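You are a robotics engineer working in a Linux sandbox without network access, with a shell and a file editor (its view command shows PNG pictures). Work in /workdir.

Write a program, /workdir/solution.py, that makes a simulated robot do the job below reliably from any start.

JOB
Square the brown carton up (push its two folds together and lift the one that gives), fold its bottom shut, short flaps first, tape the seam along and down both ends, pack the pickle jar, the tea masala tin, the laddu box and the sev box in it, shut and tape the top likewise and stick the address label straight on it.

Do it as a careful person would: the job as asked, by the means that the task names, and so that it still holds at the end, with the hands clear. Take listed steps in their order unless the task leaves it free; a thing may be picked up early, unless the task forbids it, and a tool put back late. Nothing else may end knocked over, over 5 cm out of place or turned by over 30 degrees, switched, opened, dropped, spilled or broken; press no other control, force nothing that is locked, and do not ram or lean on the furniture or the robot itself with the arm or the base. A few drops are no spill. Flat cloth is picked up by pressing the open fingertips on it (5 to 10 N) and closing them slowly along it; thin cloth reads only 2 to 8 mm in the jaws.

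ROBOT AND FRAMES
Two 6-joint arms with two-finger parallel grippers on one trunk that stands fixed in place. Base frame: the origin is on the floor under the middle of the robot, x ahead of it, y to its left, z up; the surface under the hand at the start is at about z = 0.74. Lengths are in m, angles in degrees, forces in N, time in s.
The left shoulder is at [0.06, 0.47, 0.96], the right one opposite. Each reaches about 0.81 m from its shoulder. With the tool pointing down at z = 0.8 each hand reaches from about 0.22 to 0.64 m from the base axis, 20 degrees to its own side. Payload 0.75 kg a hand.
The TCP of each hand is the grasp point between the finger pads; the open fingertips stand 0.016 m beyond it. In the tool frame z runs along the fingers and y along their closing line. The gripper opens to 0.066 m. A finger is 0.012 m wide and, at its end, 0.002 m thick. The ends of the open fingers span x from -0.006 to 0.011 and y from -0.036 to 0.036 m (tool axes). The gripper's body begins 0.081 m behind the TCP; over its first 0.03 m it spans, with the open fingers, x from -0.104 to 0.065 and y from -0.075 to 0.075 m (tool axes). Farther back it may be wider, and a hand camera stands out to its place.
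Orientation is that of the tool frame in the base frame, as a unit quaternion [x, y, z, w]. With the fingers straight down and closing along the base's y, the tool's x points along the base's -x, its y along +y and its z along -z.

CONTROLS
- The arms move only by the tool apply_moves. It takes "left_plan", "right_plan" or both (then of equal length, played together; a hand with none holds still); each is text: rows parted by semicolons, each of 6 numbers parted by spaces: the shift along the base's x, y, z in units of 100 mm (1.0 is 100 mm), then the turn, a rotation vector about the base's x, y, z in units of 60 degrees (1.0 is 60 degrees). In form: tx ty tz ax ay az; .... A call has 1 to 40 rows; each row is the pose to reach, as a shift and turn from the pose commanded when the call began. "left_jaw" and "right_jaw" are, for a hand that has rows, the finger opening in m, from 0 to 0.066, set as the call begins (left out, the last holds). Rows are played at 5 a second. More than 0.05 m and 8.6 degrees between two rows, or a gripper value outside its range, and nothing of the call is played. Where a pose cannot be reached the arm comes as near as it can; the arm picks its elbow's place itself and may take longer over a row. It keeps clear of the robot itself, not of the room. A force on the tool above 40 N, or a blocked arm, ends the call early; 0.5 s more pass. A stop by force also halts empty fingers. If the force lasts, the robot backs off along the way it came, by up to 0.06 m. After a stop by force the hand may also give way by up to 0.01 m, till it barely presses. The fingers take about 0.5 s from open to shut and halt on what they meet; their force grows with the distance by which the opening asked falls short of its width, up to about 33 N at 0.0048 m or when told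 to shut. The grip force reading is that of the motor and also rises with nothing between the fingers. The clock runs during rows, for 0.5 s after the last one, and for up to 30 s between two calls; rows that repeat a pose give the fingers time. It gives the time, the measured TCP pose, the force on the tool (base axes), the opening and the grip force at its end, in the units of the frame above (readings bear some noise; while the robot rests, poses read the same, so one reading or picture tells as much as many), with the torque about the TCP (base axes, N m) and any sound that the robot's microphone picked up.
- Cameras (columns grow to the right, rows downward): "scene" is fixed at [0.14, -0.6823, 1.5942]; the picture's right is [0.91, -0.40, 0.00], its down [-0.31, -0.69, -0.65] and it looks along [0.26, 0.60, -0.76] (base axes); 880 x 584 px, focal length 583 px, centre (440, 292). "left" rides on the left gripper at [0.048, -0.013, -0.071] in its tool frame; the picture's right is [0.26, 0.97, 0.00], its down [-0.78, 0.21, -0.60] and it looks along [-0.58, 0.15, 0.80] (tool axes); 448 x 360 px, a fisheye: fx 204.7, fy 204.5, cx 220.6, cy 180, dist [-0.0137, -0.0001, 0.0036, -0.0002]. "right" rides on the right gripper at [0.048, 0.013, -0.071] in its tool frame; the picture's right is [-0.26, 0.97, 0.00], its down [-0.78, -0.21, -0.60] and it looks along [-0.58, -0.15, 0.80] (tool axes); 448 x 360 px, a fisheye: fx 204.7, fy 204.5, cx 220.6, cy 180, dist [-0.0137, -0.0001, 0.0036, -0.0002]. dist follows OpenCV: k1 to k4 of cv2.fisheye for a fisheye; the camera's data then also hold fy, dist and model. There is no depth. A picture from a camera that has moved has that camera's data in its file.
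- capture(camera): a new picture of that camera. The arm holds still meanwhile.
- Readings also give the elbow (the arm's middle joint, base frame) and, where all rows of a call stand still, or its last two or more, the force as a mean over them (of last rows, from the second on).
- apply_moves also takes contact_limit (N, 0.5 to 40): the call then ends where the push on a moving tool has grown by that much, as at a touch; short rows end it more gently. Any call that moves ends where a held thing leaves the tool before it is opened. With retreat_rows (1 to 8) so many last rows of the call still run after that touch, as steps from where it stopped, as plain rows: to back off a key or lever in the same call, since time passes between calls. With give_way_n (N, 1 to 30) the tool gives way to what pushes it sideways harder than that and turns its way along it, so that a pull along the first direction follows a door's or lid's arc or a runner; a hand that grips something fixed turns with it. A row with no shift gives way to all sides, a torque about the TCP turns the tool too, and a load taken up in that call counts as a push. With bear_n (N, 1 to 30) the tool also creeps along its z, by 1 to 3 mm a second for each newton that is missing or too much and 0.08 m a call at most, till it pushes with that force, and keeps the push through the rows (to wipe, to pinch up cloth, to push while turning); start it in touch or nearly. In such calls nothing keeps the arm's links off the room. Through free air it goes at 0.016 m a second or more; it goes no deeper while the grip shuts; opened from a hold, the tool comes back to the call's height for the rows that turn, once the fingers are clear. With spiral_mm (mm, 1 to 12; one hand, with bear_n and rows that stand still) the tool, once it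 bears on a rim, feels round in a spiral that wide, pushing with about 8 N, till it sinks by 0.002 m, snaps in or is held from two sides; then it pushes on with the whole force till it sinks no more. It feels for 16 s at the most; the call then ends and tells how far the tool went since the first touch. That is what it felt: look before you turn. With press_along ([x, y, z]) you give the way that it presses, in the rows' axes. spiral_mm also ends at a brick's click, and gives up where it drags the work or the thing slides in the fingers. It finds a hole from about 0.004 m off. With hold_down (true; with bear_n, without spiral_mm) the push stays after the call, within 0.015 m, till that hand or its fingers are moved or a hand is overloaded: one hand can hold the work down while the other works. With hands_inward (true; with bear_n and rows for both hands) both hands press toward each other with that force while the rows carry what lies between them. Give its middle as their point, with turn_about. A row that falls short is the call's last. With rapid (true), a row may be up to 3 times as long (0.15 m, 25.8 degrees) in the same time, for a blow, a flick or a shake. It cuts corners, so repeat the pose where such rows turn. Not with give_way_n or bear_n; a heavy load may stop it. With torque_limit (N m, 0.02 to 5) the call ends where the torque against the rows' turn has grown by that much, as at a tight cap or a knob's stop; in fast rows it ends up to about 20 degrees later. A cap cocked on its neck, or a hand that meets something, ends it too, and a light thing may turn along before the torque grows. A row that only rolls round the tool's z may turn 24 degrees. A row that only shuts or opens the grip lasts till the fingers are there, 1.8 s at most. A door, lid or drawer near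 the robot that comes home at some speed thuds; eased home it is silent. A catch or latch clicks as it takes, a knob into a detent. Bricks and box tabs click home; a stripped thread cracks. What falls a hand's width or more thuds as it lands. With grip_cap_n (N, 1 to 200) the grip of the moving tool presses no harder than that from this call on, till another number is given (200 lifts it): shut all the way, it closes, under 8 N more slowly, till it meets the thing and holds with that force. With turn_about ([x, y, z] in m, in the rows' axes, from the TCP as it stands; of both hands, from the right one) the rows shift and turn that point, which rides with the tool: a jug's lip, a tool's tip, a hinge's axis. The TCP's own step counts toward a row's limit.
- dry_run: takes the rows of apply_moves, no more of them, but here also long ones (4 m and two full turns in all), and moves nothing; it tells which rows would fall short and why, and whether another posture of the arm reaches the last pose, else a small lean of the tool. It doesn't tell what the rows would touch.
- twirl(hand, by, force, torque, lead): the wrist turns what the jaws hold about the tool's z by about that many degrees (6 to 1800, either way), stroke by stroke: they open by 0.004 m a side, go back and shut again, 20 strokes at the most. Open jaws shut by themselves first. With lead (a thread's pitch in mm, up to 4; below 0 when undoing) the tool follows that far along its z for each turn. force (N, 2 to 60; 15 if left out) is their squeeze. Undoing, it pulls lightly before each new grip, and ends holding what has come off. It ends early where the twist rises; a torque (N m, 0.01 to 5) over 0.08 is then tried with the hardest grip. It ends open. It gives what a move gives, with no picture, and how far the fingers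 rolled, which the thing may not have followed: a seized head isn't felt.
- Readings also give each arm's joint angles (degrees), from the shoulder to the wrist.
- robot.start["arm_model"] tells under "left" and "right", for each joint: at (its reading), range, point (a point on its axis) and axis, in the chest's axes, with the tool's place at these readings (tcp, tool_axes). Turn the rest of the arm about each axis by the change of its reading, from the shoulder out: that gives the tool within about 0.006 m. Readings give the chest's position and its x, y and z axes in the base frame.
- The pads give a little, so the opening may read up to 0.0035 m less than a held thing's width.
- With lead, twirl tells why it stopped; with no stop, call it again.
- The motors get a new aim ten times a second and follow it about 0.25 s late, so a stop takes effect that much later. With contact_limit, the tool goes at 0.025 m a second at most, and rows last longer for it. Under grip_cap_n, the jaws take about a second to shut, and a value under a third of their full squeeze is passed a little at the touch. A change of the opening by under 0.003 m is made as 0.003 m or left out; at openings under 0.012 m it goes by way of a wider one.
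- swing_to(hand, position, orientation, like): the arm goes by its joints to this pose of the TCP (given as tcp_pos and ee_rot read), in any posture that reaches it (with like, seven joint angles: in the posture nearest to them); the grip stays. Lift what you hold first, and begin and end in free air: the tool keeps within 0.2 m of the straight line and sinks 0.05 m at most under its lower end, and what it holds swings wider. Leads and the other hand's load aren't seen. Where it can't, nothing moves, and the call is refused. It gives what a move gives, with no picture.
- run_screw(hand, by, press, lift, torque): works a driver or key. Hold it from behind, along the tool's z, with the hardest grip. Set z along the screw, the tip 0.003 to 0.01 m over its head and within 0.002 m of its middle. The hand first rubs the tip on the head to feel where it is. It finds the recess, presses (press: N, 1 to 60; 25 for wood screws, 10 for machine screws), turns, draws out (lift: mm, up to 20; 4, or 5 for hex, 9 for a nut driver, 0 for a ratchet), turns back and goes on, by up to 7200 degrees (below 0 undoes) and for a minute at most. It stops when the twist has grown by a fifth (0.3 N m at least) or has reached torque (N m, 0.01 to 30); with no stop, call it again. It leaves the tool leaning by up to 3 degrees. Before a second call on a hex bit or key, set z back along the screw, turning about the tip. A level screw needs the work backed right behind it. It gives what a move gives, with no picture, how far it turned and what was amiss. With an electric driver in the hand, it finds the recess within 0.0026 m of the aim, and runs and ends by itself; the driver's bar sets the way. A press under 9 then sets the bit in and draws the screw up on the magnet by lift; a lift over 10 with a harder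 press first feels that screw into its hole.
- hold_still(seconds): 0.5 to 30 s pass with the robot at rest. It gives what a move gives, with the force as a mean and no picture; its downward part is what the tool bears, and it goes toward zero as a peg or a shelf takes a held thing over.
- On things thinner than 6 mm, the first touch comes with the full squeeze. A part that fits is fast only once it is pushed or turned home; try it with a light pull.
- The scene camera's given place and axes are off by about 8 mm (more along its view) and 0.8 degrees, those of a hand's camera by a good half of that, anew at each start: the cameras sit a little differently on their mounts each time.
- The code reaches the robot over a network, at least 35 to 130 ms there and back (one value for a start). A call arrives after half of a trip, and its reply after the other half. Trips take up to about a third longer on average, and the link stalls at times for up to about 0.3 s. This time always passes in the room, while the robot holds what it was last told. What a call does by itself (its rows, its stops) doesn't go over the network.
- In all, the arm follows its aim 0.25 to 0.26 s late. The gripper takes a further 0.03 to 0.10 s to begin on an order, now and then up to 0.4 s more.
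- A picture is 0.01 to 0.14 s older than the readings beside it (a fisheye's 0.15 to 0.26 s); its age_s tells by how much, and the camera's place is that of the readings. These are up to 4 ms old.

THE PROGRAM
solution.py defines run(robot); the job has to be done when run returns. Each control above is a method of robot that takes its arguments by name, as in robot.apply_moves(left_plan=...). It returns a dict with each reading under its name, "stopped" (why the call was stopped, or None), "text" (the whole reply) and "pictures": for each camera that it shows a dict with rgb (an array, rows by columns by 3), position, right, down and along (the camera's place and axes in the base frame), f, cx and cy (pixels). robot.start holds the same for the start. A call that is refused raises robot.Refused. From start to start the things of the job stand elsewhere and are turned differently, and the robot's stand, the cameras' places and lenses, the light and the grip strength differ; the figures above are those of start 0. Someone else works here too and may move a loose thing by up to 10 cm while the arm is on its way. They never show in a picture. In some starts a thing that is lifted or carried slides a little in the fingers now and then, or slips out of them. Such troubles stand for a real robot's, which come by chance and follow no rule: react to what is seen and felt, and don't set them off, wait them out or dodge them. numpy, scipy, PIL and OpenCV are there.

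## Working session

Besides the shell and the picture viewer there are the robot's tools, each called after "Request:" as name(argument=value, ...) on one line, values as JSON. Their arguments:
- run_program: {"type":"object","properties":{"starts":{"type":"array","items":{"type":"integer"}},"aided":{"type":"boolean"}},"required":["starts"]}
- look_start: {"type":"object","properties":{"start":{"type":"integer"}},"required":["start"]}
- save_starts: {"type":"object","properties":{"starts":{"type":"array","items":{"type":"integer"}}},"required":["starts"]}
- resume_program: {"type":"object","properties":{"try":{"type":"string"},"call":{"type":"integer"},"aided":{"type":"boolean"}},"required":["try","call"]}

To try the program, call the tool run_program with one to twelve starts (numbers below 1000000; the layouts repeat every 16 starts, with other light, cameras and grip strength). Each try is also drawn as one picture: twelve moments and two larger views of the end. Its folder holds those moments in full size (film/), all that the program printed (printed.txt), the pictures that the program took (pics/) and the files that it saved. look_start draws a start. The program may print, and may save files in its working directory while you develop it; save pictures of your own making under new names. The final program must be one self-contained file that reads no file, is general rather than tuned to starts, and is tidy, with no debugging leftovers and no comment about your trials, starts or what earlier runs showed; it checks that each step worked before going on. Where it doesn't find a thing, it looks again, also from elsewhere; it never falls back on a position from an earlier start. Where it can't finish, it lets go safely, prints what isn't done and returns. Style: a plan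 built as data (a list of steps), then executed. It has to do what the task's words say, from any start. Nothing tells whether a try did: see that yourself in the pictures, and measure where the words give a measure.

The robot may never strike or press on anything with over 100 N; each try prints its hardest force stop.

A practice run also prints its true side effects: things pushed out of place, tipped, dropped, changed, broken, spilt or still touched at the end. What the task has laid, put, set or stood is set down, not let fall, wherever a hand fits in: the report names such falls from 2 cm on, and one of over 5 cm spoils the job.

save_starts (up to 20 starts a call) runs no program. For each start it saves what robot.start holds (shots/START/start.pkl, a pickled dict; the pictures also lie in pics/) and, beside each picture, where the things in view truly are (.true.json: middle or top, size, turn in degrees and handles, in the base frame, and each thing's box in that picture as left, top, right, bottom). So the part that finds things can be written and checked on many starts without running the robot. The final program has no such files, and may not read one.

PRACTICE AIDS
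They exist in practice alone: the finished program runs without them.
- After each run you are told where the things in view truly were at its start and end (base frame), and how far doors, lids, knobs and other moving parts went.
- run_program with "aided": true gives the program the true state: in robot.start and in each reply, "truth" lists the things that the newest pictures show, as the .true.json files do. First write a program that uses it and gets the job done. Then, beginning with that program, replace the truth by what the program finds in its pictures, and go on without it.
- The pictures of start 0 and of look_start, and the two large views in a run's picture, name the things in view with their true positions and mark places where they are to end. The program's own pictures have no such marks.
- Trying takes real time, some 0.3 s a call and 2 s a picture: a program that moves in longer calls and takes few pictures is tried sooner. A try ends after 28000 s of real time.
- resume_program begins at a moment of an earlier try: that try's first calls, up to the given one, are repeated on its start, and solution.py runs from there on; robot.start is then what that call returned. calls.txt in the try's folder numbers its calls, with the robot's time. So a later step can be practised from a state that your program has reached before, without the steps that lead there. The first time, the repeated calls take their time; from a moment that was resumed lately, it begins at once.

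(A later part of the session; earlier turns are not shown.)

```bash
cd /workdir; cat src/m_pack.py src/z_plan.py; cat dev/off.py dev/harness.py dev/mk.py dev/lg
```

```text
# ---------------------------------------------------------------- packing

# Where each of the goods stands in the carton, the level of the floor there, and how it leans to keep a finger off the wall.
BERTHS = {JAR: (-0.059, 0.034, -0.042, 0), TIN: (-0.058, -0.033, -0.042, 0),
          LADDU: (0.069, 0.0, -0.042, -12), SEV: (0.009, 0.0, -0.046, 0)}


def berth(carton, name, about_face=0):
    x, y, floor, lean = BERTHS[name]
    half = THINGS[name].parts[0].half
    return carton.pose @ Pose((x, y, floor + half[2] + half[0] * abs(cos_sin(lean)[1])), turn(Y, lean) @ turn(Z, about_face))


def is_packed(job, name):
    return (np.abs(job.carton.pose.inv() @ job.places[name].p)[:2] < (LENGTH / 2, WIDTH / 2)).all()


def set_down(job, place):
    """Lowers what the left hand holds to a place, lets go of it and draws the hand out upward."""
    name, grip = job.held["left"]
    job.move(left=(place @ grip).shifted(0.02 * Z), speed=0.06)
    if job.pose("left").p[2] > (place @ grip).p[2] + 0.03:
        raise Failure(f"something is in the way of the {name}")
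    job.note_thing(name, place)
    job.move(left=(place @ grip).shifted(-0.001 * Z), speed=0.04, rest=1, free=False)
    job.move(jaws={"left": 2 * THINGS[name].parts[0].half[0] + 0.007}, rest=3, grip_cap_n=200)
    job.note_let_go("left")
    clear = (place @ grip).ahead(-0.03)
    job.move(left=[clear, clear.shifted(0.11 * Z)], speed=0.08, rest=2)


def put_back(job):
    name, grip = job.held["left"]
    job.travel(left=(job.places[name] @ grip).shifted(0.09 * Z), speed=0.2, rest=2)
    set_down(job, job.places[name])


def pack(job, name):
    """Takes one of the goods by its top and sets it down in the carton."""
    body = THINGS[name].parts[0]
    job.park("right")
    place = job.find(name)
    if is_packed(job, name):
        return

    def grip_at(pitch):
        return tool(vec(0, 0, body.half[2] - 0.014), turn(X, pitch) @ -Z, X).ahead(-0.016)

    def legs(hand, yaw, pitch, about_face):
        taken, packed = place @ Pose(R=turn(Z, yaw)) @ grip_at(pitch), berth(job.carton, name, about_face) @ grip_at(pitch)
        return [Leg([taken.shifted(0.08 * Z), taken], 0.066, ignore=(name,)),
                Leg([packed.shifted(0.13 * Z), packed], 2 * body.half[0] + 0.007, WALLS + GOODS)]
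    options = product(range(0, 360, 15) if body.rounding else (0, 180), range(-30, 31, 10), (0, 180))
    yaw, pitch, about_face = job.choose("left", options, legs, lambda yaw, pitch, about_face: 2e-4 * abs(pitch))
    grip = grip_at(pitch)
    taken = legs("left", yaw, pitch, about_face)[0].poses[-1]
    job.travel(left=taken.shifted(0.06 * Z), jaws={"left": 0.066}, rest=2)
    seen = job.confirm(name)
    taken = taken.shifted(seen.p - place.p) if body.rounding else seen @ place.inv() @ taken
    job.move(left=taken.shifted(0.025 * Z), speed=0.06, rest=1)
    job.move(left=taken, speed=0.05, rest=1)
    job.move(jaws={"left": 0.0}, rest=6, free=False, grip_cap_n=20)
    if job.width("left") < 0.03:
        raise Failure(f"the {name} was missed")
    job.places[name] = taken @ grip.inv()
    job.note_held("left", name, grip, np.array([(0, y, 0, 0.036) for y in ((0,) if body.rounding else (-0.02, 0.02))]))
    job.move(left=taken.shifted(0.09 * Z), speed=0.08)
    job.travel(left=(berth(job.carton, name, about_face) @ grip).shifted(0.12 * Z), speed=0.2, rest=2)
    job.confirm_carton("left")
    packed = berth(job.carton, name, about_face)
    job.move(left=(packed @ grip).shifted(0.1 * Z), speed=0.05, rest=1)
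    set_down(job, packed)
    job.confirm_carton("left")


def check_packing(job):
    """Looks into the carton, and packs what isn't in it after all."""
    for _ in range(3):
        job.look()
        views = [job.peek("left", job.carton.pose.p, heading(job.carton.pose.p - shoulder("left")), 80, 0.25)]
        fits = {name: find_thing(views, name, berth(job.carton, name)) for name in GOODS}
        missing = [name for name, (_, quality) in fits.items() if quality < 0.3]
        if not missing:
            return [job.solids.pop(name, None) for name in GOODS]
        for name in missing:
            pack(job, name)
    raise Failure("not all the goods are in the carton")


# ---------------------------------------------------------------- the label

LABEL_BALLS = np.array([(*(turn(Y, 43) @ vec(x, y, 0) - 0.057 * X), 0.02) for x in (0.04, 0.095) for y in (-0.02, 0.02)])


def label_grip(swing, dip, camera_up):
    """The tool's pose in the label's frame, with its pads on the end that stands out from the feeder."""
    R = turn(Y, dip)
    return tool(vec(-0.044, 0, 0), R @ turn(Z, swing) @ X, R @ Z * (swing if camera_up else -swing)).ahead(-0.016)


def label_spots(carton):
    """The places where the label lies straight on the carton's top."""
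    return [carton.top @ Pose((0, across, BOARD / 2), turn(Z, about_face)) for across in (-0.02, 0.02) for about_face in (0, 180)]


def laying(spot, grip):
    """The way of the hand that lays the hanging label down, free end first, without dragging it."""
    return [spot @ grip.shifted(vec(0.1 - np.sqrt(0.01 - height ** 2), 0, height)) for height in (0.07, 0.06, 0.05, 0.04, 0.03, 0.024)]


def take_label(job):
    """Pulls the label off its feeder, with a grip from which it can be laid on the carton."""
    place = job.find(LABEL)

    def legs(hand, spot, *form):
        grip = label_grip(*form)
        return [Leg([place @ grip.shifted(-0.035 * X), place @ grip], 0.03, [LABEL]), Leg(laying(spot, grip)[::5], 0.008, PANELS)]

    def cost(spot, swing, dip, camera_up):
        return 1e-4 * (abs(abs(swing) - 65) + abs(dip - 30)) + 0.008 * (not camera_up)
    options = product(label_spots(job.carton), [*range(-90, -29, 10), *range(30, 91, 10)], (25, 30, 40), (True, False))
    _, swing, dip, camera_up = job.choose("right", options, legs, cost)
    grip = label_grip(swing, dip, camera_up)
    job.travel(right=place @ grip.shifted(vec(-0.035, 0, 0.015)), jaws={"right": 0.066}, rest=2)
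    place = job.confirm(LABEL) if camera_up else place
    job.move(right=[place @ grip.shifted(-back * X) for back in (0.035, 0.017)], jaws={"right": 0.03}, speed=0.04, rest=1)
    job.move(right=place @ grip, speed=0.04, rest=1)
    job.move(jaws={"right": 0.0}, rest=4, free=False)
    job.note_held("right", LABEL, grip, LABEL_BALLS)
    job.move(right=[place @ grip.shifted(by) for by in (vec(-0.043, 0, 0.026), vec(-0.033, 0, 0.075), vec(-0.033, 0, 0.135))], speed=0.05)


def lay_label(job):
    """Lays the label on the carton; the left hand pins it there while the right one lets go."""
    grip = job.held["right"][1]
    spot, = job.choose("right", [[spot] for spot in label_spots(job.carton)],
                       lambda hand, spot: [Leg(laying(spot, grip)[::5], 0.008, ignore=PANELS)])
    way = laying(spot, grip)

    def pinning(heights, *form):
        return [tips_at(spot @ vec(0.04, 0, z), attitude(*form)) for z in heights]
    forms = attitudes(job.carton.top.R[:, 1], (10, 25, 40), (-40, -20, 0, 20, 40), range(0, 360, 30))
    pin = pinning((0.04, 0.008, -0.004), *job.choose("left", forms, lambda hand, *form: [Leg(pinning((0.04, 0.004), *form), 0.0, PANELS)],
                                                    beside=job.sweep("right", Leg(way[-1:], 0.008))))
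    job.travel(right=way[0].shifted(0.03 * Z), rest=2)
    job.note_let_go("right")
    job.move(right=way, speed=0.04, rest=1)
    job.travel(left=pin[0], jaws={"left": 0.0}, rest=1)
    job.move(left=pin[1], speed=0.05, rest=1)
    job.move(left=pin[2], speed=0.03, rest=2, free=False)
    loose = way[-1].shifted(0.003 * Z)
    job.move(right=loose, jaws={"right": 0.008}, rest=4, free=False)
    job.move(right=loose.shifted(-0.05 * spot.R[:, 0]), speed=0.03, free=False)
    job.move(right=job.goal("right").ahead(-0.05).shifted(0.04 * Z), jaws={"right": 0.05})
    job.move(left=pin[1::-1])


def label_on_carton(job):
    """Where the last look shows the label on the carton's top, or None."""
    def pose(values):
        return job.carton.top @ flat_pose(*values, BOARD / 2)

    def build(values):
        return [THINGS[LABEL].parts[-1].placed(pose(values))]
    rough = max((climb(lambda values: overlap(job.views, build(values)), (0, across, 0), (0.01, 0.01, 8)) for across in (-0.02, 0.02)),
                key=lambda result: result[1])[0]
    values, quality = fit_edges(job.views, build, rough, vec(0.005, 0.005, 4))
    LOG('  label', values, round(quality, 2))
    return pose(values) if quality > 0.35 and (np.abs(values[:2]) < (0.07, 0.05)).all() else None


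def stick_label(job):
    if job.holds(LABEL) or label_on_carton(job) is None:
        job.park("left")
        if not job.holds(LABEL):
            take_label(job)
        lay_label(job)
        job.look()
    if label_on_carton(job) is None:
        raise Failure("the label isn't on the carton")


def smooth_label(job):
    """Presses the label on from end to end, with a fingertip near each of its long edges."""
    spot = label_on_carton(job) or label_spots(job.carton)[0]

    def dabs(heights, *form):
        return [tips_at(spot @ vec(x, 0, z), attitude(*form)) for x in np.linspace(0.048, -0.048, 5) for z in heights]
    job.park("right")
    form = job.choose("left", attitudes(spot.R[:, 0], range(-40, 41, 10), [0], (0, 180)),
                      lambda hand, *form: [Leg(dabs([0.003], *form), 0.054, PANELS)], lambda azimuth, lean, *_: 1e-4 * abs(lean))
    way = dabs((0.012, -0.008, 0.012), *form)
    job.travel(left=way[0].shifted(0.02 * Z), jaws={"left": 0.054})
    job.move(left=way + [way[-1].shifted(0.03 * Z)], speed=0.04)
    job.look()
    spot = label_on_carton(job)
    if spot is None or abs(wrap(heading(spot.R[:, 0]) - job.carton.yaw, 180)) > 8:
        raise Failure("the label doesn't lie straight on the carton")


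# ---------------------------------------------------------------- the plan

def close_end(end):
    return [(f"bring the carton to the tape gun for its {end}", bring_to_tape),
            (f"fold the {end}'s short flaps", fold_short_flaps),
            (f"fold the {end}'s long flaps", fold_long_flaps),
            (f"tape the {end}", tape_seam)]


PLAN = [("find the flat carton", calibrate),
        ("find the other things", survey),
        ("square the carton up", square_up),
        ("stand it bottom up", stand_up),
        *close_end("bottom"),
        ("tip the carton over", tip_over),
        ("stand it on its bottom", stand_up),
        ("spread the short flaps", spread_flaps, "left", "right"),
        ("spread the long flaps", spread_flaps, "far", "near"),
        *[(f"pack the {name}", pack, name) for name in GOODS],
        ("see that all is packed", check_packing),
        ("raise the long flaps", raise_flaps, "far", "near"),
        ("raise the short flaps", raise_flaps, "left", "right"),
        *close_end("top"),
        ("stick the label on", stick_label),
        ("press the label down", smooth_label),
        ("take the hands away", Job.park, *HANDS)]


def withdraw(job):
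    """Lets go of the carton, puts back what the hands hold and takes them clear of everything."""
    job.wait(1.5)
    for hand in HANDS:
        job.sync(hand)
    for hand, (name, _) in list(job.held.items()):
        if name != LABEL and job.width(hand) < 0.012:
            job.note_let_go(hand)
            job.note_thing(name, job.places[name])
    empty = [hand for hand in HANDS if hand not in job.held]
    if empty:
        job.move(jaws={hand: job.width(hand) + 0.012 for hand in empty}, rest=3, grip_cap_n=200)
    job.back_off(*HANDS)
    if "left" in job.held:
        put_back(job)
    job.park("left")
    if job.holds(GUN):
        put_gun_back(job)
    job.park("right")


def carry_out(job, step, *arguments):
    """Does a step, starting afresh if it fails. Returns what stood in the way in the end, if anything."""
    for job.attempt in range(5):
        try:
            if job.attempt:
                withdraw(job)
                if job.carton:
                    job.look()
            step(job, *arguments)
            return None
        except Exception as failure:
            LOG(*troubled(job, failure))
            trouble = failure
    return trouble


def give_up(job, trouble, index):
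    for _ in range(3):
        with suppress(Exception):
            withdraw(job)
            break
    print(f"Stopped, as {trouble}. Not done:", "; ".join(words for words, *_ in PLAN[index:]))


def run(robot):
    job = Job(robot)
    for index, (_, *step) in enumerate(PLAN):
        trouble = carry_out(job, *step)
        if trouble:
            return give_up(job, trouble, index)
    print("The carton is packed, taped and labelled.")
from util import *
import mk
G={'__name__':'x'}; exec(mk.build([]),G); G['LOG']=lambda *a:None; globals().update({k:v for k,v in G.items() if not k.startswith('__')})
def state(run,n):
    job=G['_live'](pickle.load(open(rundir(run)+f'/state_{n}.pkl','rb')))['job']; job.state={h+'_width':0.066 for h in HANDS}; return job
def fakejob(n):
    job=G['_live'](pickle.load(open(f'/workdir/tmp/fake/{n}/job.pkl','rb')))['job']; job.state={h+'_width':0.066 for h in HANDS}; return job
def logged(run):
    f=open(rundir(run)+'/log.pkl','rb'); out={}
    while True:
        try: e=pickle.load(f)
        except EOFError: return out
        out[e['n']]=e
def contacts(job,hand,k=4):
    q=job.joints(hand)+job.errors[hand].values[:6]; b=job.balls(hand,[q])[0]; out=[]
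    for name,solids in job.solids.items():
        for s in solids:
            d=s.distance(b[:,:3])-b[:,3]; out.append((round(d.min()*1000),name,int(d.argmin())))
    return sorted(out)[:k]


# ================= dev harness (not in the final program)
import pickle, json, time, traceback, os, sys
np.set_printoptions(precision=4, suppress=True, linewidth=200)
OPT = globals().get('OPT', {})
FAKE = globals().get('FAKE')


class Spy:
    def __init__(self, robot):
        self._r, self.start, self.Refused = robot, robot.start, robot.Refused
        self.n = OPT.get('call', 0); self.last = robot.start
        self.truth = {t['name']: t for t in robot.start.get('truth', [])}; self.fresh = []
        self.f = open('log.pkl', 'wb'); self.tag = ''

    def __getattr__(self, name):
        def call(**kw):
            self.n += 1
            r = getattr(self._r, name)(**kw)
            if 'time_s' in r and 'left_tcp_pos' in r: self.last = r
            self.fresh = r.get('truth', []) or []
            for t in self.fresh: self.truth[t['name']] = t
            pickle.dump(dict(n=self.n, name=name, kw=kw, reply={k: v for k, v in r.items() if k != 'pictures'}, tag=self.tag,
                             state={k: v for k, v in self.last.items() if k not in ('pictures', 'text', 'truth', 'arm_model')}), self.f)
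            self.f.flush()
            if r.get('stopped'): LOG(f'  [{self.n}] stopped:', r['stopped'])
            if r.get('heard'): LOG(f'  [{self.n}] heard', r['heard'])
            return r
        return call


_logf = None


def LOG(*a):
    global _logf
    if _logf is None: _logf = open('log.txt', 'w')
    print(' '.join(str(x) for x in a).replace('np.float64', '').replace('np.int64', '').replace('0000000001', '').replace('00000', ''), file=_logf, flush=True)


def _plain(o):
    if isinstance(o, Carton): return {'__carton__': [float(x) for x in o]}
    if isinstance(o, dict): return {k: _plain(v) for k, v in o.items()}
    if isinstance(o, (list, tuple)): return type(o)(_plain(v) for v in o)
    if hasattr(o, '__dict__') and type(o).__name__ in globals() and not isinstance(o, np.ndarray):
        d = {k: _plain(v) for k, v in o.__dict__.items() if k not in ('robot', 'state', 'colours', 'murk', 'evidences', 'views')}
        return {'__cls__': type(o).__name__, **d, **({'evidences': {}} if isinstance(o, View) else {})}
    return o


def _live(o):
    if isinstance(o, dict):
        if '__carton__' in o: return Carton(*o['__carton__'])
        d = {k: _live(v) for k, v in o.items() if k != '__cls__'}
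        if '__cls__' in o:
            if 'cylinder' in d: d['rounding'] = d['half'][0] if d.pop('cylinder') else 0.0
            obj = object.__new__(globals()[o['__cls__']]); obj.__dict__.update(d); return obj
        return d
    if isinstance(o, (list, tuple)): return type(o)(_live(v) for v in o)
    return o


def keep(kind, n, **things):
    if FAKE: return
    os.makedirs('v', exist_ok=True); pickle.dump(_plain(things), open(f'v/{n:04d}_{kind}.pkl', 'wb'))


_oldview = Rig.view


def _view(self, camera):
    v = _oldview(self, camera); v.n = self.robot.n; v.camera = camera
    v.truth = list(self.robot.fresh)
    if not FAKE:
        os.makedirs('v', exist_ok=True); pickle.dump(_plain(v), open(f'v/{self.robot.n:04d}_{camera}.pkl', 'wb'))
    return v


Rig.view = _view


def true_carton(T, guess):
    """Carton in the canonical frame nearest to guess, from a truth list; also the tilt that it can't express."""
    T = {t['name'].replace('brown carton', '').strip(): t for t in T if 'brown carton' in t['name']}
    th = T['left wall']['now'] if 'left wall' in T else 180 - T['back wall']['now'] if 'back wall' in T else None
    if th is None: return None, 0
    c, s = cos_sin(th)
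    W = {'front': vec(-0.07 * c, 0.07 * s + 0.002, 0), 'back': vec(0.07 * c, -0.07 * s - 0.002, 0),
         'left': vec(-0.105 - 0.002 * s, -0.002 * c, 0), 'right': vec(0.105 + 0.002 * s, 0.002 * c, 0)}
    out = []
    for n, t in T.items():
        w = n.split()
        if n == '': out.append((W['front'], t['centre']))
        elif w[-1] == 'wall': out.append((W[w[0]], t['centre']))
        elif w[-1] == 'flap': out.append((W[w[0]] + Z * (0.048 if w[0] in ('front', 'back') else 0.044) * (1 if w[1] == 'top' else -1), t['pivot']))
    if len(out) < 4: return None, 0
    a, b = np.array([o[0] for o in out]), np.array([o[1] for o in out])
    R = Rotation.align_vectors(b - b.mean(0), a - a.mean(0))[0].as_matrix(); p = b.mean(0) - R @ a.mean(0)
    if guess.under > 45: end, names = 'top', ('back', 'front', 'left', 'right'); th = 180 - th
    else: end, names = 'bottom', ('front', 'back', 'left', 'right'); R = R @ turn(X, 180)
    roll = np.degrees(np.arctan2(R[2, 1], R[2, 2])); snapped = 90.0 * round(roll / 90)
    flaps = [T.get(f'{n} {end} flap', {}).get('now', g) for n, g in zip(names, guess[4:8])]
    return Carton(p[0], p[1], heading(R[:, 0]), th, *flaps, snapped, guess.under), np.hypot(roll - snapped, np.degrees(R[2, 0]))


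def explain(job, hand, legs, beside=None):
    out = []
    for k, leg in enumerate(legs):
        angles, slack = job.ease(hand, leg.poses)
        spare = [joints_for(hand, p)[1] for p in leg.poses]
        out.append((slack, f'L{k} reach@{np.argmin(spare)}' if abs(min(spare) - 0.004 - slack) < 1e-9 else f'L{k} joints {angles.min(0).round()}..{angles.max(0).round()}'))
        balls = job.balls(hand, angles, leg.width)
        for name, solids in job.solids.items():
            if name in leg.ignore: continue
            f = FINGERS if name in leg.touch else 0
            for s in solids:
                d = s.distance(balls[:, f:, :3]) - balls[:, f:, 3]; i, j = np.unravel_index(d.argmin(), d.shape)
                out.append((d.min(), f'L{k}@{i} ball{j + f} {name}'))
        if beside is not None: out.append((apart(balls[:, None], beside).min() - 0.012, f'L{k} other arm'))
    d, text = min(out)
    return f'<{d * 1000:.0f} {text}>' if d < 0.006 else ''


def caller(): return [f.name for f in traceback.extract_stack() if f.name not in ('caller', 'choose', 'choose_pair', 'best_pair')][-1]


def troubled(job, e):
    tb = traceback.extract_tb(e.__traceback__)[1:]
    return ('  (again)',) if tb[0].name == 'logged' else (f'!! [{job.robot.n}] recovery {job.attempt}', repr(e), [(f.name, f.lineno) for f in tb])


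def fmt(c): return '(%.0f %.0f %.1f th%.1f n%.0f f%.0f l%.0f r%.0f R%.0f)' % (c.x * 1000, c.y * 1000, *c[2:9])


_track = track_carton


def track_carton(views, guesses, rigid=False):
    if FAKE: return guesses[0], 1.0
    t0 = time.time(); c, q = _track(views, guesses, rigid)
    T = {t['name']: t for v in views for t in v.truth}
    t, tilt = true_carton(list(T.values()), guesses[0]) if T else (None, 0)
    keep('track', views[-1].n, views=[f'{v.n:04d}_{v.camera}' for v in views], guesses=list(guesses), rigid=rigid, truth=t, found=c)
    LOG(f'  track [{views[-1].n}] {fmt(c)} q{q:.2f} {time.time() - t0:.1f}s' + (f' true {fmt(t)}' + (f' tilt {tilt:.0f}' if tilt > 2 else '') if t else ''))
    if t and OPT.get('truth') and (q < 0.55 or (np.abs(np.array(c[:9]) - t[:9]) > (0.012, 0.012, 3, 4, 15, 15, 15, 15, 1)).any()):
        LOG('    -> truth used'); return t, 1.0
    return c, q


def true_thing(T, name):
    t = {t['name']: t for t in T}.get('red tape gun' if name == GUN else name)
    if t is None: return None
    P = flat_pose(*t['centre'][:2], t['yaw'] + (90 if name == LABEL else 0), THINGS[name].level)
    return P @ Pose((0.141, -0.05, 0)) if name == GUN else P


_find = find_thing


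def find_thing(views, name, near=None, reach=0.12):
    if FAKE: return (near or true_thing(FAKE['world'], name)), 1.0
    t0 = time.time(); P, q = _find(views, name, near, reach)
    t = true_thing([t for v in views for t in v.truth], name)
    keep('find' + name[:3], views[-1].n, views=[f'{v.n:04d}_{v.camera}' for v in views], name=name, near=near, reach=reach, truth=t, found=P)
    LOG(f'  find [{views[-1].n}] {name} {(P.p[:2] * 1000).round(0)} {heading(P.R[:, 0]):.1f} q{q:.2f} {time.time() - t0:.1f}s'
        + (f' err {((P.p - t.p)[:2] * 1000).round(0)} {wrap(heading(P.R[:, 0]) - heading(t.R[:, 0]), 180):.1f}' if t else ''))
    if t and OPT.get('truth') and (P.gap(Pose(t.p, P.R))[0] > 0.012 or q < 0.45 or name not in (JAR, TIN) and abs(wrap(heading(P.R[:, 0]) - heading(t.R[:, 0]), 180)) > 5):
        return (t if near is None or t.gap(near)[1] < 90 else t @ Pose(R=turn(Z, 180))), 1.0
    return P, q


def true_gun(T, G0):
    t = {t['name']: t for t in T}.get('red tape gun')
    if t is None or not t.get('handles'): return None
    h, c = np.array(t['handles'][0]), np.array(t['centre']); d = G0.R.T @ (c - h)
    R = G0.R @ turn(Y, -np.degrees(np.arctan2(d[2], d[0]))); R = R @ turn(Z, heading(R.T @ (c - h)) - 10.25)
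    return Pose((h + c) / 2 - R @ vec(-0.188, 0.0415, 0), R)


_held = find_held


def find_held(view, name, expected, pivot, spread):
    if FAKE: return expected, 1.0
    P, q = _held(view, name, expected, pivot, spread); t = true_gun(view.truth, expected) if name == GUN else None
    keep('held' + name[:3], view.n, views=[f'{view.n:04d}_{view.camera}'], name=name, expected=expected, spread=spread, truth=t, found=P)
    def six(Q): return (Pose().to(expected.inv() @ Q) * np.repeat([1000, 57.3], 3)).round(0)
    LOG(f'  held [{view.n}] {name} {six(P)} q{q:.2f}' + (f' true {six(t)}' if t else ''))
    return (t, 1.0) if t and OPT.get('truth') else (P, q)


if FAKE:
    bare_spots = lambda job: []
    label_on_carton = lambda job: label_spots(job.carton)[0] if job.robot.tag[:5] == 'press' or 'LAID' in FAKE else FAKE.update(LAID=1)
_move = Rig.move


def _spied(self, *a, **k):
    try: _move(self, *a, **k)
    finally:
        if OPT.get('spy') and not FAKE and self.robot.n >= OPT.get('spy') and self.carton is not None:
            v = self.view('scene'); t, tilt = true_carton(v.truth, self.carton); text = fmt(t) + f' tilt {tilt:.0f}' if t else ''
            if t and self.held.get('right', [0])[0] == GUN:
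                E = self.pose('right') @ self.held['right'][1].inv(); g = true_gun(v.truth, E)
                for name, P in (('told', self.goal('right') @ self.held['right'][1].inv()), ('true', g)):
                    if P is not None:
                        P = (t.top if name == 'true' else self.carton.top).inv() @ P
                        text += f' {name} {(P.p * 1000).round(0)} lean {np.degrees(np.arctan2(P.R[0, 0], -P.R[2, 0])):.0f}'
            LOG(f'     spy [{v.n}]', text)


Rig.move = _spied


def run(robot):
    robot = Spy(robot); first = 0; t0 = time.time()
    if 'call' in OPT:
        S = _live(pickle.load(open(f'/workdir/runs/{OPT["try"]}/state_{OPT["call"]}.pkl', 'rb')))
        job, first = S['job'], OPT.get('first', S['index']); job.robot, job.state = robot, robot.start
        for k, v in Job(robot if FAKE else type('R', (), dict(start={**robot.start, 'pictures': S.get('pictures') or pickle.load(open('/workdir/shots/0/start.pkl', 'rb'))['pictures']}))).__dict__.items(): job.__dict__.setdefault(k, v)
    else:
        job = Job(robot)
    for index in range(first, OPT.get('last', len(PLAN) - 1) + 1):
        words, step, *arguments = PLAN[index]; robot.tag = words
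        LOG(f'== {index} {words} [{robot.n}] sim {robot.last["time_s"]:.0f} real {time.time() - t0:.0f}')
        if FAKE and FAKE['before'](job, index): continue
        if not FAKE: pickle.dump(_plain(dict(job=job, index=index)), open(f'state_{robot.n}.pkl', 'wb'))

        def logged(job, *arguments):
            try: step(job, *arguments)
            except Exception as e:
                LOG(f'!! [{robot.n}] attempt {job.attempt}', repr(e), [(f.name, f.lineno) for f in traceback.extract_tb(e.__traceback__)[1:]])
                if OPT.get('once') or FAKE: raise SystemExit from e
                raise
        try: trouble = carry_out(job, logged, *arguments)
        except SystemExit as e:
            trouble = e
            if not isinstance(e.__cause__, (Failure, robot.Refused)): LOG(traceback.format_exc())
            if not FAKE: job.view('scene')
        if trouble is not None:
            LOG('STOPPED at', index, words)
            if not FAKE and not OPT.get('once'): give_up(job, trouble, index)
            return
    if not FAKE: pickle.dump(_plain(dict(job=job, index=index + 1)), open(f'state_{robot.n}.pkl', 'wb'))
    LOG(f'== END [{robot.n}] sim {robot.last["time_s"]:.0f} real {time.time() - t0:.0f}')
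    if 'after' in globals(): after(job)
# mk.py final | mk.py [key=value ...] [file.py]   (keys: try, call, last, truth, once)
import sys,glob,re
def build(args):
    src=''.join(open(f).read() for f in sorted(glob.glob('/workdir/src/[a-z]_*.py')))
    if args==['final']: return re.sub(r'(?m)^ *LOG\(.*\n','',src)
    opt={k:(int(v) if v.isdigit() else v) for k,v in (a.split('=') for a in args if '=' in a)}
    src+=f'\n\nOPT = {opt!r}\n'+open('/workdir/dev/harness.py').read()
    for a in args:
        if a.endswith('.py'): src+='\n\n'+open(a).read()
    return src
if __name__=='__main__':
    src=build(sys.argv[1:]); compile(src,'solution.py','exec'); open('/workdir/solution.py','w').write(src)
#!/bin/bash
# lg RUN [START] : condensed log
for d in /workdir/runs/$(printf %03d $((10#$1)))_start${2:-*}; do echo "# $(basename $d)"; grep -v "${V:- mv\|vantage}" $d/log.txt | cut -c1-${W:-170}; done
```

```bash
cd /workdir/dev; cat t_ev.py t_track.py util.py; cat fake.py | head -80; ls ../runs | tail -20; df -h /workdir | tail -1
```

```text
# t_ev.py [p] runs... : tracker on kept cases (p: also from displaced guesses); summary of quality for right and wrong fits
from util import *
import time, multiprocessing as mp
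cv2.setNumThreads(1)
G=load_src(); G['LOG']=print; globals().update(G)
def fmt(c): return '(%4.0f %4.0f %6.1f th%5.1f n%3.0f f%3.0f l%3.0f r%3.0f R%.0f)' % (c.x * 1000, c.y * 1000, *c[2:9]) if c else ''
P='p' in sys.argv
def work(run):
    out=[]; seen=set(); rng=np.random.default_rng(1)
    for c in cases(run,'track',G):
        t=c['truth']
        if t is None or len(c['views'])>2: continue
        key=tuple(np.round(np.array(t[:9])/(0.004,0.004,2,3,6,6,6,6,1)))+(c.get('rigid'),)
        if key in seen: continue
        seen.add(key); rigid=c.get('rigid',False)
        guess=t if c['guesses'][0].pose.gap(t.pose)[0]>0.03 else c['guesses'][0]
        if guess is t and min(t[4:8])>85: guess=t.shut()
        if P:
            a=rng.uniform(0,6.3); guess=guess.but(x=guess.x+0.09*np.cos(a),y=guess.y+0.09*np.sin(a),yaw=guess.yaw+rng.uniform(-30,30))
        K,q=track_carton(c['views'],[guess],rigid)
        e=np.abs(np.array(K[:8])-t[:8])/(0.016,0.016,3,5,15,15,15,15)
        if t.roll: e[4:]*=0.5
        out.append((c['id'],q,e.max(),fmt(K),fmt(t),rigid,np.array(K[:8])-t[:8]))
    return out
if __name__=='__main__':
    runs=[r for a in sys.argv[1:] if a not in 'pv' for r in sorted(glob.glob('/workdir/runs/%03d_start*'%int(a)))]
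    res=sum(mp.Pool(2).map(work,runs,1),[])
    good=np.array([r[1] for r in res if r[2]<1]); bad=np.array([r[1] for r in res if r[2]>=1])
    print(len(good),'right: q',np.percentile(good,[0,5,25,50,75]).round(2),len(bad),'wrong: q',np.sort(bad).round(2)[::-1][:25])
    D=[]
    for run in {r[0][:-5] for r in res}:
        d=np.array([r[6] for r in res if r[0][:-5]==run and r[2]<1]).reshape(-1,8)
        if len(d)>2: d[:,:2]-=np.median(d[:,:2],0); D.append(d)
    print('rms',(np.sqrt((np.concatenate(D)**2).mean(0))*[1000,1000,1,1,1,1,1,1]).round(2))
    if 'v' in sys.argv:
      for r in sorted(res,key=lambda r:r[1])[:0 if P else 6]+sorted([r for r in res if r[2]>=1],key=lambda r:-r[1])[:10]: print(r[0],'q%.2f e%.1f'%r[1:3],*r[3:6])
# t_track.py run[/call,call] ... : re-run the tracker on kept cases, sheet of the last ones
from util import *
import time
G=load_src(); G['LOG']=print; globals().update(G)
def fmt(c): return '(%4.0f %4.0f %6.1f th%5.1f n%3.0f f%3.0f l%3.0f r%3.0f R%.0f)' % (c.x * 1000, c.y * 1000, *c[2:9]) if c else ''
ims=[]
for a in sys.argv[1:]:
    r,_,n=a.partition('/')
    for c in cases(rundir(r),'track',G):
        if n and int(c['id'][-4:]) not in map(int,n.split(',')): continue
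        gs=list(c['guesses'])
        t0=time.time(); K,q=track_carton(c['views'],gs,c.get('rigid',False))
        print(c['id'],fmt(K),'q%.2f'%q,'%.1fs'%(time.time()-t0),'true',fmt(c['truth']))
        for v in c['views'][-2:]:
            ims.append(overlay(v,K.solids(),1.5,G=G))
            if n: ims.append(cv2.resize((np.dstack([v.colours['card']]*3)*255).astype(np.uint8),None,fx=1.5,fy=1.5))
sheet(ims[-12:],4,'/workdir/tmp/a.png',0.7)
import sys,json,pickle,glob,os
sys.path.insert(0,'/workdir/src')
import numpy as np, cv2
from PIL import Image
np.set_printoptions(precision=4,suppress=True,linewidth=200)
def load_src(files=None):
    g={}
    for f in sorted(glob.glob('/workdir/src/[a-z]_*.py')):
        if files and os.path.basename(f)[0] not in files: continue
        exec(compile(open(f).read(),f,'exec'),g)
    g={k:v for k,v in g.items() if not k.startswith('__')}
    return g
def loadpic(path):
    d=json.load(open(path[:-4]+'.json')); d['rgb']=np.array(Image.open(path).convert('RGB')); return d
def truth(start):
    T={}
    for c in ['scene','left','right']:
        for t in json.load(open(f'/workdir/shots/{start}/pics/000_{c}.true.json'))['things']: T[t['name']]=t
    return T
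def sheet(ims,cols,path,scale=1.0):
    ims=[np.array(Image.open(i).convert('RGB')) if isinstance(i,str) else i for i in ims]
    ims=[cv2.resize(i,None,fx=scale,fy=scale,interpolation=cv2.INTER_CUBIC if scale>1 else cv2.INTER_AREA) if scale!=1 else i for i in ims]
    h=max(i.shape[0] for i in ims); w=max(i.shape[1] for i in ims)
    rows=(len(ims)+cols-1)//cols
    W=np.zeros((rows*h,cols*w,3),np.uint8)
    for k,i in enumerate(ims):
        if i.ndim==2: i=np.dstack([i]*3)
        W[k//cols*h:k//cols*h+i.shape[0],k%cols*w:k%cols*w+i.shape[1]]=i
    Image.fromarray(W).save(path)
def draw(view,segs,s=2,col=(0,255,0),im=None,pose=None):
    if im is None: im=cv2.resize(view.rgb,None,fx=s,fy=s,interpolation=cv2.INTER_CUBIC)
    for a,b in segs:
        P=np.linspace(a,b,12); q=(view.project(P,pose)+0.5)*s-0.5
        cv2.polylines(im,[np.round(np.clip(q,-1e4,1e4)*16).astype(np.int32)],False,col,1,cv2.LINE_AA,4)
    return im
def lastrun(k=1): return sorted(glob.glob('/workdir/runs/*'),key=lambda p:(int(os.path.basename(p).split('_')[0]),os.path.getmtime(p)))[-k]
def live(o,G):
    if isinstance(o,dict):
        if '__carton__' in o: return G['Carton'](*o['__carton__'])
        d={k:live(v,G) for k,v in o.items() if k!='__cls__'}
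        if '__cls__' in o:
            if 'cylinder' in d: d['rounding'] = d['half'][0] if d.pop('cylinder') else 0.0
            obj=object.__new__(G[o['__cls__']]); obj.__dict__.update(d); return obj
        return d
    if isinstance(o,(list,tuple)): return type(o)(live(v,G) for v in o)
    return o
def views(run,G):
    return {os.path.basename(f)[:-4]:live(pickle.load(open(f,'rb')),G) for f in sorted(glob.glob(run+'/v/*.pkl')) if f[:-4].split('_')[-1] in ('left','right','scene')}
def rundir(r):
    """'59_13' -> runs/059_start13"""
    if r is None: return lastrun()
    a=r.split('_'); return sorted(glob.glob('/workdir/runs/%03d_start%s'%(int(a[0]),a[1] if len(a)>1 else '*')))[0]
def getview(run,name,G): return live(pickle.load(open(f'{run}/v/{name}.pkl','rb')),G)
def cases(run,kind,G):
    for f in sorted(glob.glob(f'{run}/v/*_{kind}*.pkl')):
        c=live(pickle.load(open(f,'rb')),G); c['id']=os.path.basename(run).replace('start','')+'/'+os.path.basename(f)[:4]
        c['views']=[getview(run,v,G) for v in c['views']]; yield c

def overlay(view,solids,s=2,im=None,col=(0,255,0),G=None):
    if im is None:
        im=view.rgb.copy(); h=view.hidden>0; im[h]=(im[h]*0.6+np.array([60,0,60])).astype(np.uint8)
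        im=cv2.resize(im,None,fx=s,fy=s,interpolation=cv2.INTER_CUBIC)
    for i,marks,found,normal,w in G['edge_finds'](view,solids,2.5):
        q=(view.project(solids[i].pose@marks)+0.5)*s-0.5
        for a,ww in zip(q,w):
            if np.isfinite(ww): cv2.circle(im,tuple(np.round(a*16).astype(int)),16,col if ww>0.6 else (0,255,255) if ww>0.2 else (255,0,255),-1,cv2.LINE_AA,4)
    return im
def start_view(s,c,G):
    v=G['View'](loadpic(f'/workdir/shots/{s}/pics/000_{c}.png')); st=pickle.load(open(f'/workdir/shots/{s}/start.pkl','rb'))
    for h in ('left','right'):
        q=np.delete(np.array(st[h+'_joint angles']),2); b=G['arm_balls'](h,q,G['hand_balls'](h,st[h+'_width'])); v.hide(b+[0,0,0,0.003])
    return v
# fake.py LAYOUT [last]: runs the plan against an ideal kinematic robot, perception = expectation
import sys,os,pickle,numpy as np
from scipy.spatial.transform import Rotation
sys.path.insert(0,'/workdir/dev')
from mk import build
from lay2 import world
def fake(n,last=99):
    os.makedirs(f'/workdir/tmp/fake/{n}',exist_ok=True); os.chdir(f'/workdir/tmp/fake/{n}')
    T=world(n)
    if 'red tape gun' not in T: T['red tape gun']=dict(centre=[0.46,T['address label']['centre'][1]+0.17,0.769],yaw=-2)
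    if 'address label' not in T: T['address label']=dict(centre=[0.39,T['red tape gun']['centre'][1]-0.17,0.815],yaw=-95)
    for k,t in T.items(): t['name']=k
    def before(job,index):
        g['JOB']=job
        if index==0:
            c,_=g['true_carton'](list(T.values()),g['Carton'](0,0,0,2)); job.note_carton(c)
            from util import start_view
            job.edge=g['find_table_edge']([start_view(n,'scene',g)]); g['LOG']('flat',g['fmt'](c),'edge',job.edge.p,g['heading'](job.edge.R[:,0])); job.park('left','right'); return True
        f.grip={'pack':0.045,'tape':0.022}.get(g['PLAN'][index][0][:4],0.0026)
        if index>last: return True
    g={'__name__':'sol','FAKE':dict(world=list(T.values()),before=before)}
    src=build([]).replace('if not -0.0065 < slack < 0.011','if 0').replace('if force > 21','if 1').replace('folds.carton(88)','folds.carton(80)')
    open('sol.py','w').write(src); exec(compile(src,'sol.py','exec'),g)
    class Fake:
        class Refused(Exception): pass
        def __init__(s):
            s.start=pickle.load(open(f'/workdir/shots/{n}/start.pkl','rb')); s.pics=s.start['pictures']
            s.st={k:v for k,v in s.start.items() if k!='pictures'}; s.st['stopped']=None; s.st['text']=''; s.grip=0
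        def apply_moves(s,**k):
            for h in ('left','right'):
                if h+'_jaw' in k: s.st[h+'_width']=k[h+'_jaw'] or (s.grip if h=='right' or s.grip!=0.022 else 0)
                if h+'_plan' not in k: continue
                rows=np.array([r.split() for r in k[h+'_plan'].split(';')],float)/np.repeat([10,3/np.pi],3)
                P=getattr(s,h,g['Pose'](s.st[h+'_tcp_pos'],Rotation.from_quat(s.st[h+'_ee_rot']).as_matrix()))
                Q=P.nudged(rows[-1]); setattr(s,h,Q); q=g['joints_for'](h,Q)[0]
                q=q-sys._getframe(2).f_locals['rows'][-1][h][2]; Q=g['chain'](h,q)[2]
                s.st[h+'_tcp_pos']=list(Q.p); s.st[h+'_ee_rot']=list(Rotation.from_matrix(Q.R).as_quat()); s.st[h+'_joint angles']=list(np.insert(q,2,0))
            s.st['time_s']+=len(rows)/5+0.5
            return dict(s.st)
        def capture(s,camera): return dict(pictures={camera:s.pics[camera]})
        def hold_still(s,seconds): s.st['time_s']+=seconds; return dict(s.st)
    f=Fake(); g['run'](f); return g
if __name__=='__main__': fake(*map(int,sys.argv[1:]))
074_start1
075_start1
076_start0
076_start13
076_start14
076_start2
076_start3
076_start4
076_start5
076_start9
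077_start0
077_start12
077_start13
077_start14
077_start15
077_start2
077_start3
077_start4
077_start8
077_start9
/dev/vda        252G  4.5G   77G   6% /
```

```bash
cd /workdir; V=" mv\|vantage\|choose\|heard" W=200 dev/lg 76 0 | tail -32; V=" mv\|vantage\|choose" W=200 dev/lg 76 9 | tail -50
```

```text
  misses {'left': (-0.0009126173702938001), 'right': (0.0028744639395681393)}
  misses {'left': (-0.0006061966797988871), 'right': (0.0005035537233605281)}
  opened -0.005879304655745705 0.0027881157009649327
  track [67] (467 -37 -79.5 th86.2 n7 f-3 l1 r4 R90) q0.64 0.5s true (470 -32 -79.5 th84.8 n0 f0 l0 r-0 R90)
  corners {'left': ((-0.20339025841810487), (0, 30, -1)), 'right': ((0.0132304540946601), (12, 15, -1))}
  track [76] (466 -31 -79.1 th91.0 n0 f-1 l6 r2 R90) q0.60 0.3s true (469 -27 -79.5 th91.2 n0 f0 l-0 r-0 R90)
== 3 stand it bottom up [76] sim 139 real 236
  track [86] (383 6 -89.6 th91.2 n-2 f0 l-2 r0 R0) q0.42 0.4s true (385 11 -89.5 th90.4 n0 f0 l1 r1 R0)
== 4 bring the carton to the tape gun for its bottom [86] sim 164 real 279
  station [  0.405  -0.07  -32.   ] 0.0134
  track [96] (404 -74 -30.6 th89.1 n0 f-1 l-0 r-0 R0) q0.47 0.4s true (406 -70 -31.0 th89.1 n0 f0 l-0 r-0 R0)
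== 5 fold the bottom's short flaps [96] sim 185 real 312
  track [103] (408 -77 -32.1 th86.6 n-1 f1 l35 r15 R0) q0.52 0.3s true (410 -74 -32.9 th87.4 n-1 f-1 l76 r71 R0)
!! [103] attempt 0 Failure("the short flaps don't stay folded") [('fold_short_flaps', 1606)]
  (again)
  track [111] (408 -78 -32.2 th86.7 n-0 f0 l35 r-3 R0) q0.52 0.2s true (410 -74 -32.9 th87.4 n-1 f-1 l76 r71 R0)
  track [118] (408 -77 -31.9 th86.3 n-1 f1 l37 r14 R0) q0.47 0.4s true (409 -74 -33.0 th87.4 n-1 f-1 l76 r76 R0)
!! [118] attempt 1 Failure("the short flaps don't stay folded") [('fold_short_flaps', 1606)]
  (again)
  track [126] (408 -77 -32.1 th86.5 n-1 f1 l34 r1 R0) q0.52 0.4s true (409 -74 -33.0 th87.4 n-1 f-1 l76 r76 R0)
  track [133] (408 -77 -32.0 th86.4 n-1 f1 l39 r-2 R0) q0.52 0.3s true (409 -74 -33.0 th87.3 n-1 f-1 l76 r76 R0)
!! [133] attempt 2 Failure("the short flaps don't stay folded") [('fold_short_flaps', 1606)]
  (again)
  track [141] (408 -77 -31.8 th86.1 n-2 f1 l34 r17 R0) q0.51 0.6s true (409 -74 -33.0 th87.3 n-1 f-1 l76 r76 R0)
  track [148] (407 -78 -32.0 th86.5 n-1 f1 l39 r-5 R0) q0.49 0.4s true (408 -75 -33.1 th87.3 n-1 f-1 l76 r76 R0)
!! [148] attempt 3 Failure("the short flaps don't stay folded") [('fold_short_flaps', 1606)]
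  (again)
  track [156] (407 -78 -31.9 th86.4 n-2 f1 l35 r-1 R0) q0.48 0.3s true (408 -75 -33.1 th87.3 n-1 f-1 l76 r76 R0)
  track [163] (407 -78 -32.1 th86.5 n-1 f0 l37 r-0 R0) q0.50 0.4s true (409 -74 -33.0 th87.3 n-1 f-1 l76 r77 R0)
!! [163] attempt 4 Failure("the short flaps don't stay folded") [('fold_short_flaps', 1606)]
  (again)
STOPPED at 5 fold the bottom's short flaps
  track [112] (410 -11 -60.9 th91.2 n1 f0 l2 r3 R90) q0.59 0.3s true (408 -8 -61.4 th90.5 n0 f0 l0 r0 R90)
== 3 stand it bottom up [112] sim 201 real 311
  track [122] (427 -4 -89.6 th90.6 n-1 f2 l-0 r3 R90) q0.47 0.4s true (428 -2 -89.9 th90.5 n0 f0 l-0 r0 R90)
  track [132] (380 7 -91.1 th91.5 n-0 f2 l-2 r2 R0) q0.45 0.4s true (376 10 -91.4 th91.3 n0 f0 l-0 r1 R0)
== 4 bring the carton to the tape gun for its bottom [132] sim 247 real 376
  station [  0.42  -0.11 -44.  ] -0.0041
  track [142] (423 -113 -44.0 th90.7 n-0 f2 l-1 r4 R0) q0.47 0.4s true (418 -110 -44.7 th91.3 n0 f0 l0 r-0 R0)
== 5 fold the bottom's short flaps [142] sim 271 real 405
  track [149] (426 -116 -45.2 th87.1 n-2 f1 l38 r11 R0) q0.50 0.4s true (422 -113 -45.7 th87.2 n-1 f-0 l72 r73 R0)
!! [149] attempt 0 Failure("the short flaps don't stay folded") [('fold_short_flaps', 1606)]
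  (again)
  track [157] (426 -115 -45.3 th87.0 n-2 f1 l38 r-8 R0) q0.46 0.3s true (422 -113 -45.7 th87.2 n-1 f-0 l72 r73 R0)
  track [164] (426 -116 -45.3 th87.3 n-2 f1 l72 r78 R0) q0.50 0.4s true (422 -113 -45.7 th87.5 n-1 f-0 l76 r78 R0)
== 6 fold the bottom's long flaps [164] sim 331 real 465
  track [181] (455 -70 -14.8 th87.1 n3 f22 l53 r86 R0) q0.52 0.3s true (451 -67 -15.8 th87.8 n3 f21 l76 r87 R0)
!! [181] attempt 0 Failure("the long flaps don't stay folded") [('fold_long_flaps', 1677)]
  (again)
  track [189] (454 -71 -16.2 th89.3 n3 f20 l71 r87 R0) q0.48 0.3s true (451 -67 -15.8 th87.8 n3 f21 l76 r87 R0)
  track [206] (458 -78 -13.9 th88.7 n51 f51 l73 r82 R0) q0.45 0.3s true (456 -73 -14.2 th88.4 n51 f52 l88 r88 R0)
== 7 tape the bottom [206] sim 442 real 601
  find [208] tape gun [ 571. -341.] 5.0 q0.71 0.2s err [ 8. -0.] 1.0
  find [210] tape gun [ 572. -340.] 4.2 q0.70 0.1s err [ 9. -0.] 0.2
  [212] stopped: stopped in row 5 (right hand): the force on the tool passed its limit at 46 N (the readings are from after the stop); the commanded pose is now the measured one
!! [212] attempt 0 Failure('a move was stopped in row 5 (right hand): the force on the tool passed its limit at 46 N (the readings are from after the stop)') [('tape_seam', 1797), ('take_gun', 1744), 
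  (again)
  track [220] (458 -78 -13.9 th88.7 n51 f51 l73 r82 R0) q0.44 0.3s true (456 -73 -14.3 th88.4 n51 f52 l88 r88 R0)
  find [222] tape gun [ 571. -340.] 5.1 q0.72 0.2s err [ 8. -0.] 1.1
  find [224] tape gun [ 572. -340.] 4.3 q0.66 0.1s err [9. 0.] 0.3
  [226] stopped: stopped in row 4 (right hand): the force on the tool passed its limit at 46 N (the readings are from after the stop); the commanded pose is now the measured one
!! [226] attempt 1 Failure('a move was stopped in row 4 (right hand): the force on the tool passed its limit at 46 N (the readings are from after the stop)') [('tape_seam', 1797), ('take_gun', 1744), 
  (again)
  track [234] (458 -79 -13.6 th88.4 n51 f51 l73 r82 R0) q0.46 0.3s true (456 -73 -14.3 th88.4 n51 f52 l88 r88 R0)
  find [236] tape gun [ 571. -340.] 5.1 q0.81 0.2s err [ 7. -0.] 1.1
  find [238] tape gun [ 572. -340.] 4.2 q0.71 0.1s err [ 9. -0.] 0.2
  [240] stopped: stopped in row 5 (right hand): the force on the tool passed its limit at 56 N (the readings are from after the stop); the commanded pose is now the measured one
!! [240] attempt 2 Failure('a move was stopped in row 5 (right hand): the force on the tool passed its limit at 56 N (the readings are from after the stop)') [('tape_seam', 1797), ('take_gun', 1744), 
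  (again)
  track [248] (458 -79 -13.6 th88.5 n51 f51 l73 r84 R0) q0.49 0.3s true (456 -73 -14.3 th88.4 n51 f52 l88 r88 R0)
  find [250] tape gun [ 570. -340.] 5.1 q0.73 0.2s err [ 7. -0.] 1.1
  find [252] tape gun [ 573. -340.] 4.3 q0.72 0.1s err [ 9. -0.] 0.3
  [254] stopped: stopped in row 5 (right hand): the force on the tool passed its limit at 58 N (the readings are from after the stop); the commanded pose is now the measured one
!! [254] attempt 3 Failure('a move was stopped in row 5 (right hand): the force on the tool passed its limit at 58 N (the readings are from after the stop)') [('tape_seam', 1797), ('take_gun', 1744), 
  (again)
  track [262] (458 -78 -13.6 th88.5 n51 f51 l80 r84 R0) q0.44 0.3s true (456 -73 -14.3 th88.4 n51 f52 l88 r88 R0)
  find [264] tape gun [ 571. -340.] 5.1 q0.72 0.2s err [ 7. -0.] 1.1
  find [266] tape gun [ 572. -340.] 4.3 q0.72 0.1s err [9. 0.] 0.3
  [268] stopped: stopped in row 5 (right hand): the force on the tool passed its limit at 47 N (the readings are from after the stop); the commanded pose is now the measured one
!! [268] attempt 4 Failure('a move was stopped in row 5 (right hand): the force on the tool passed its limit at 47 N (the readings are from after the stop)') [('tape_seam', 1797), ('take_gun', 1744), 
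  (again)
STOPPED at 7 tape the bottom
```

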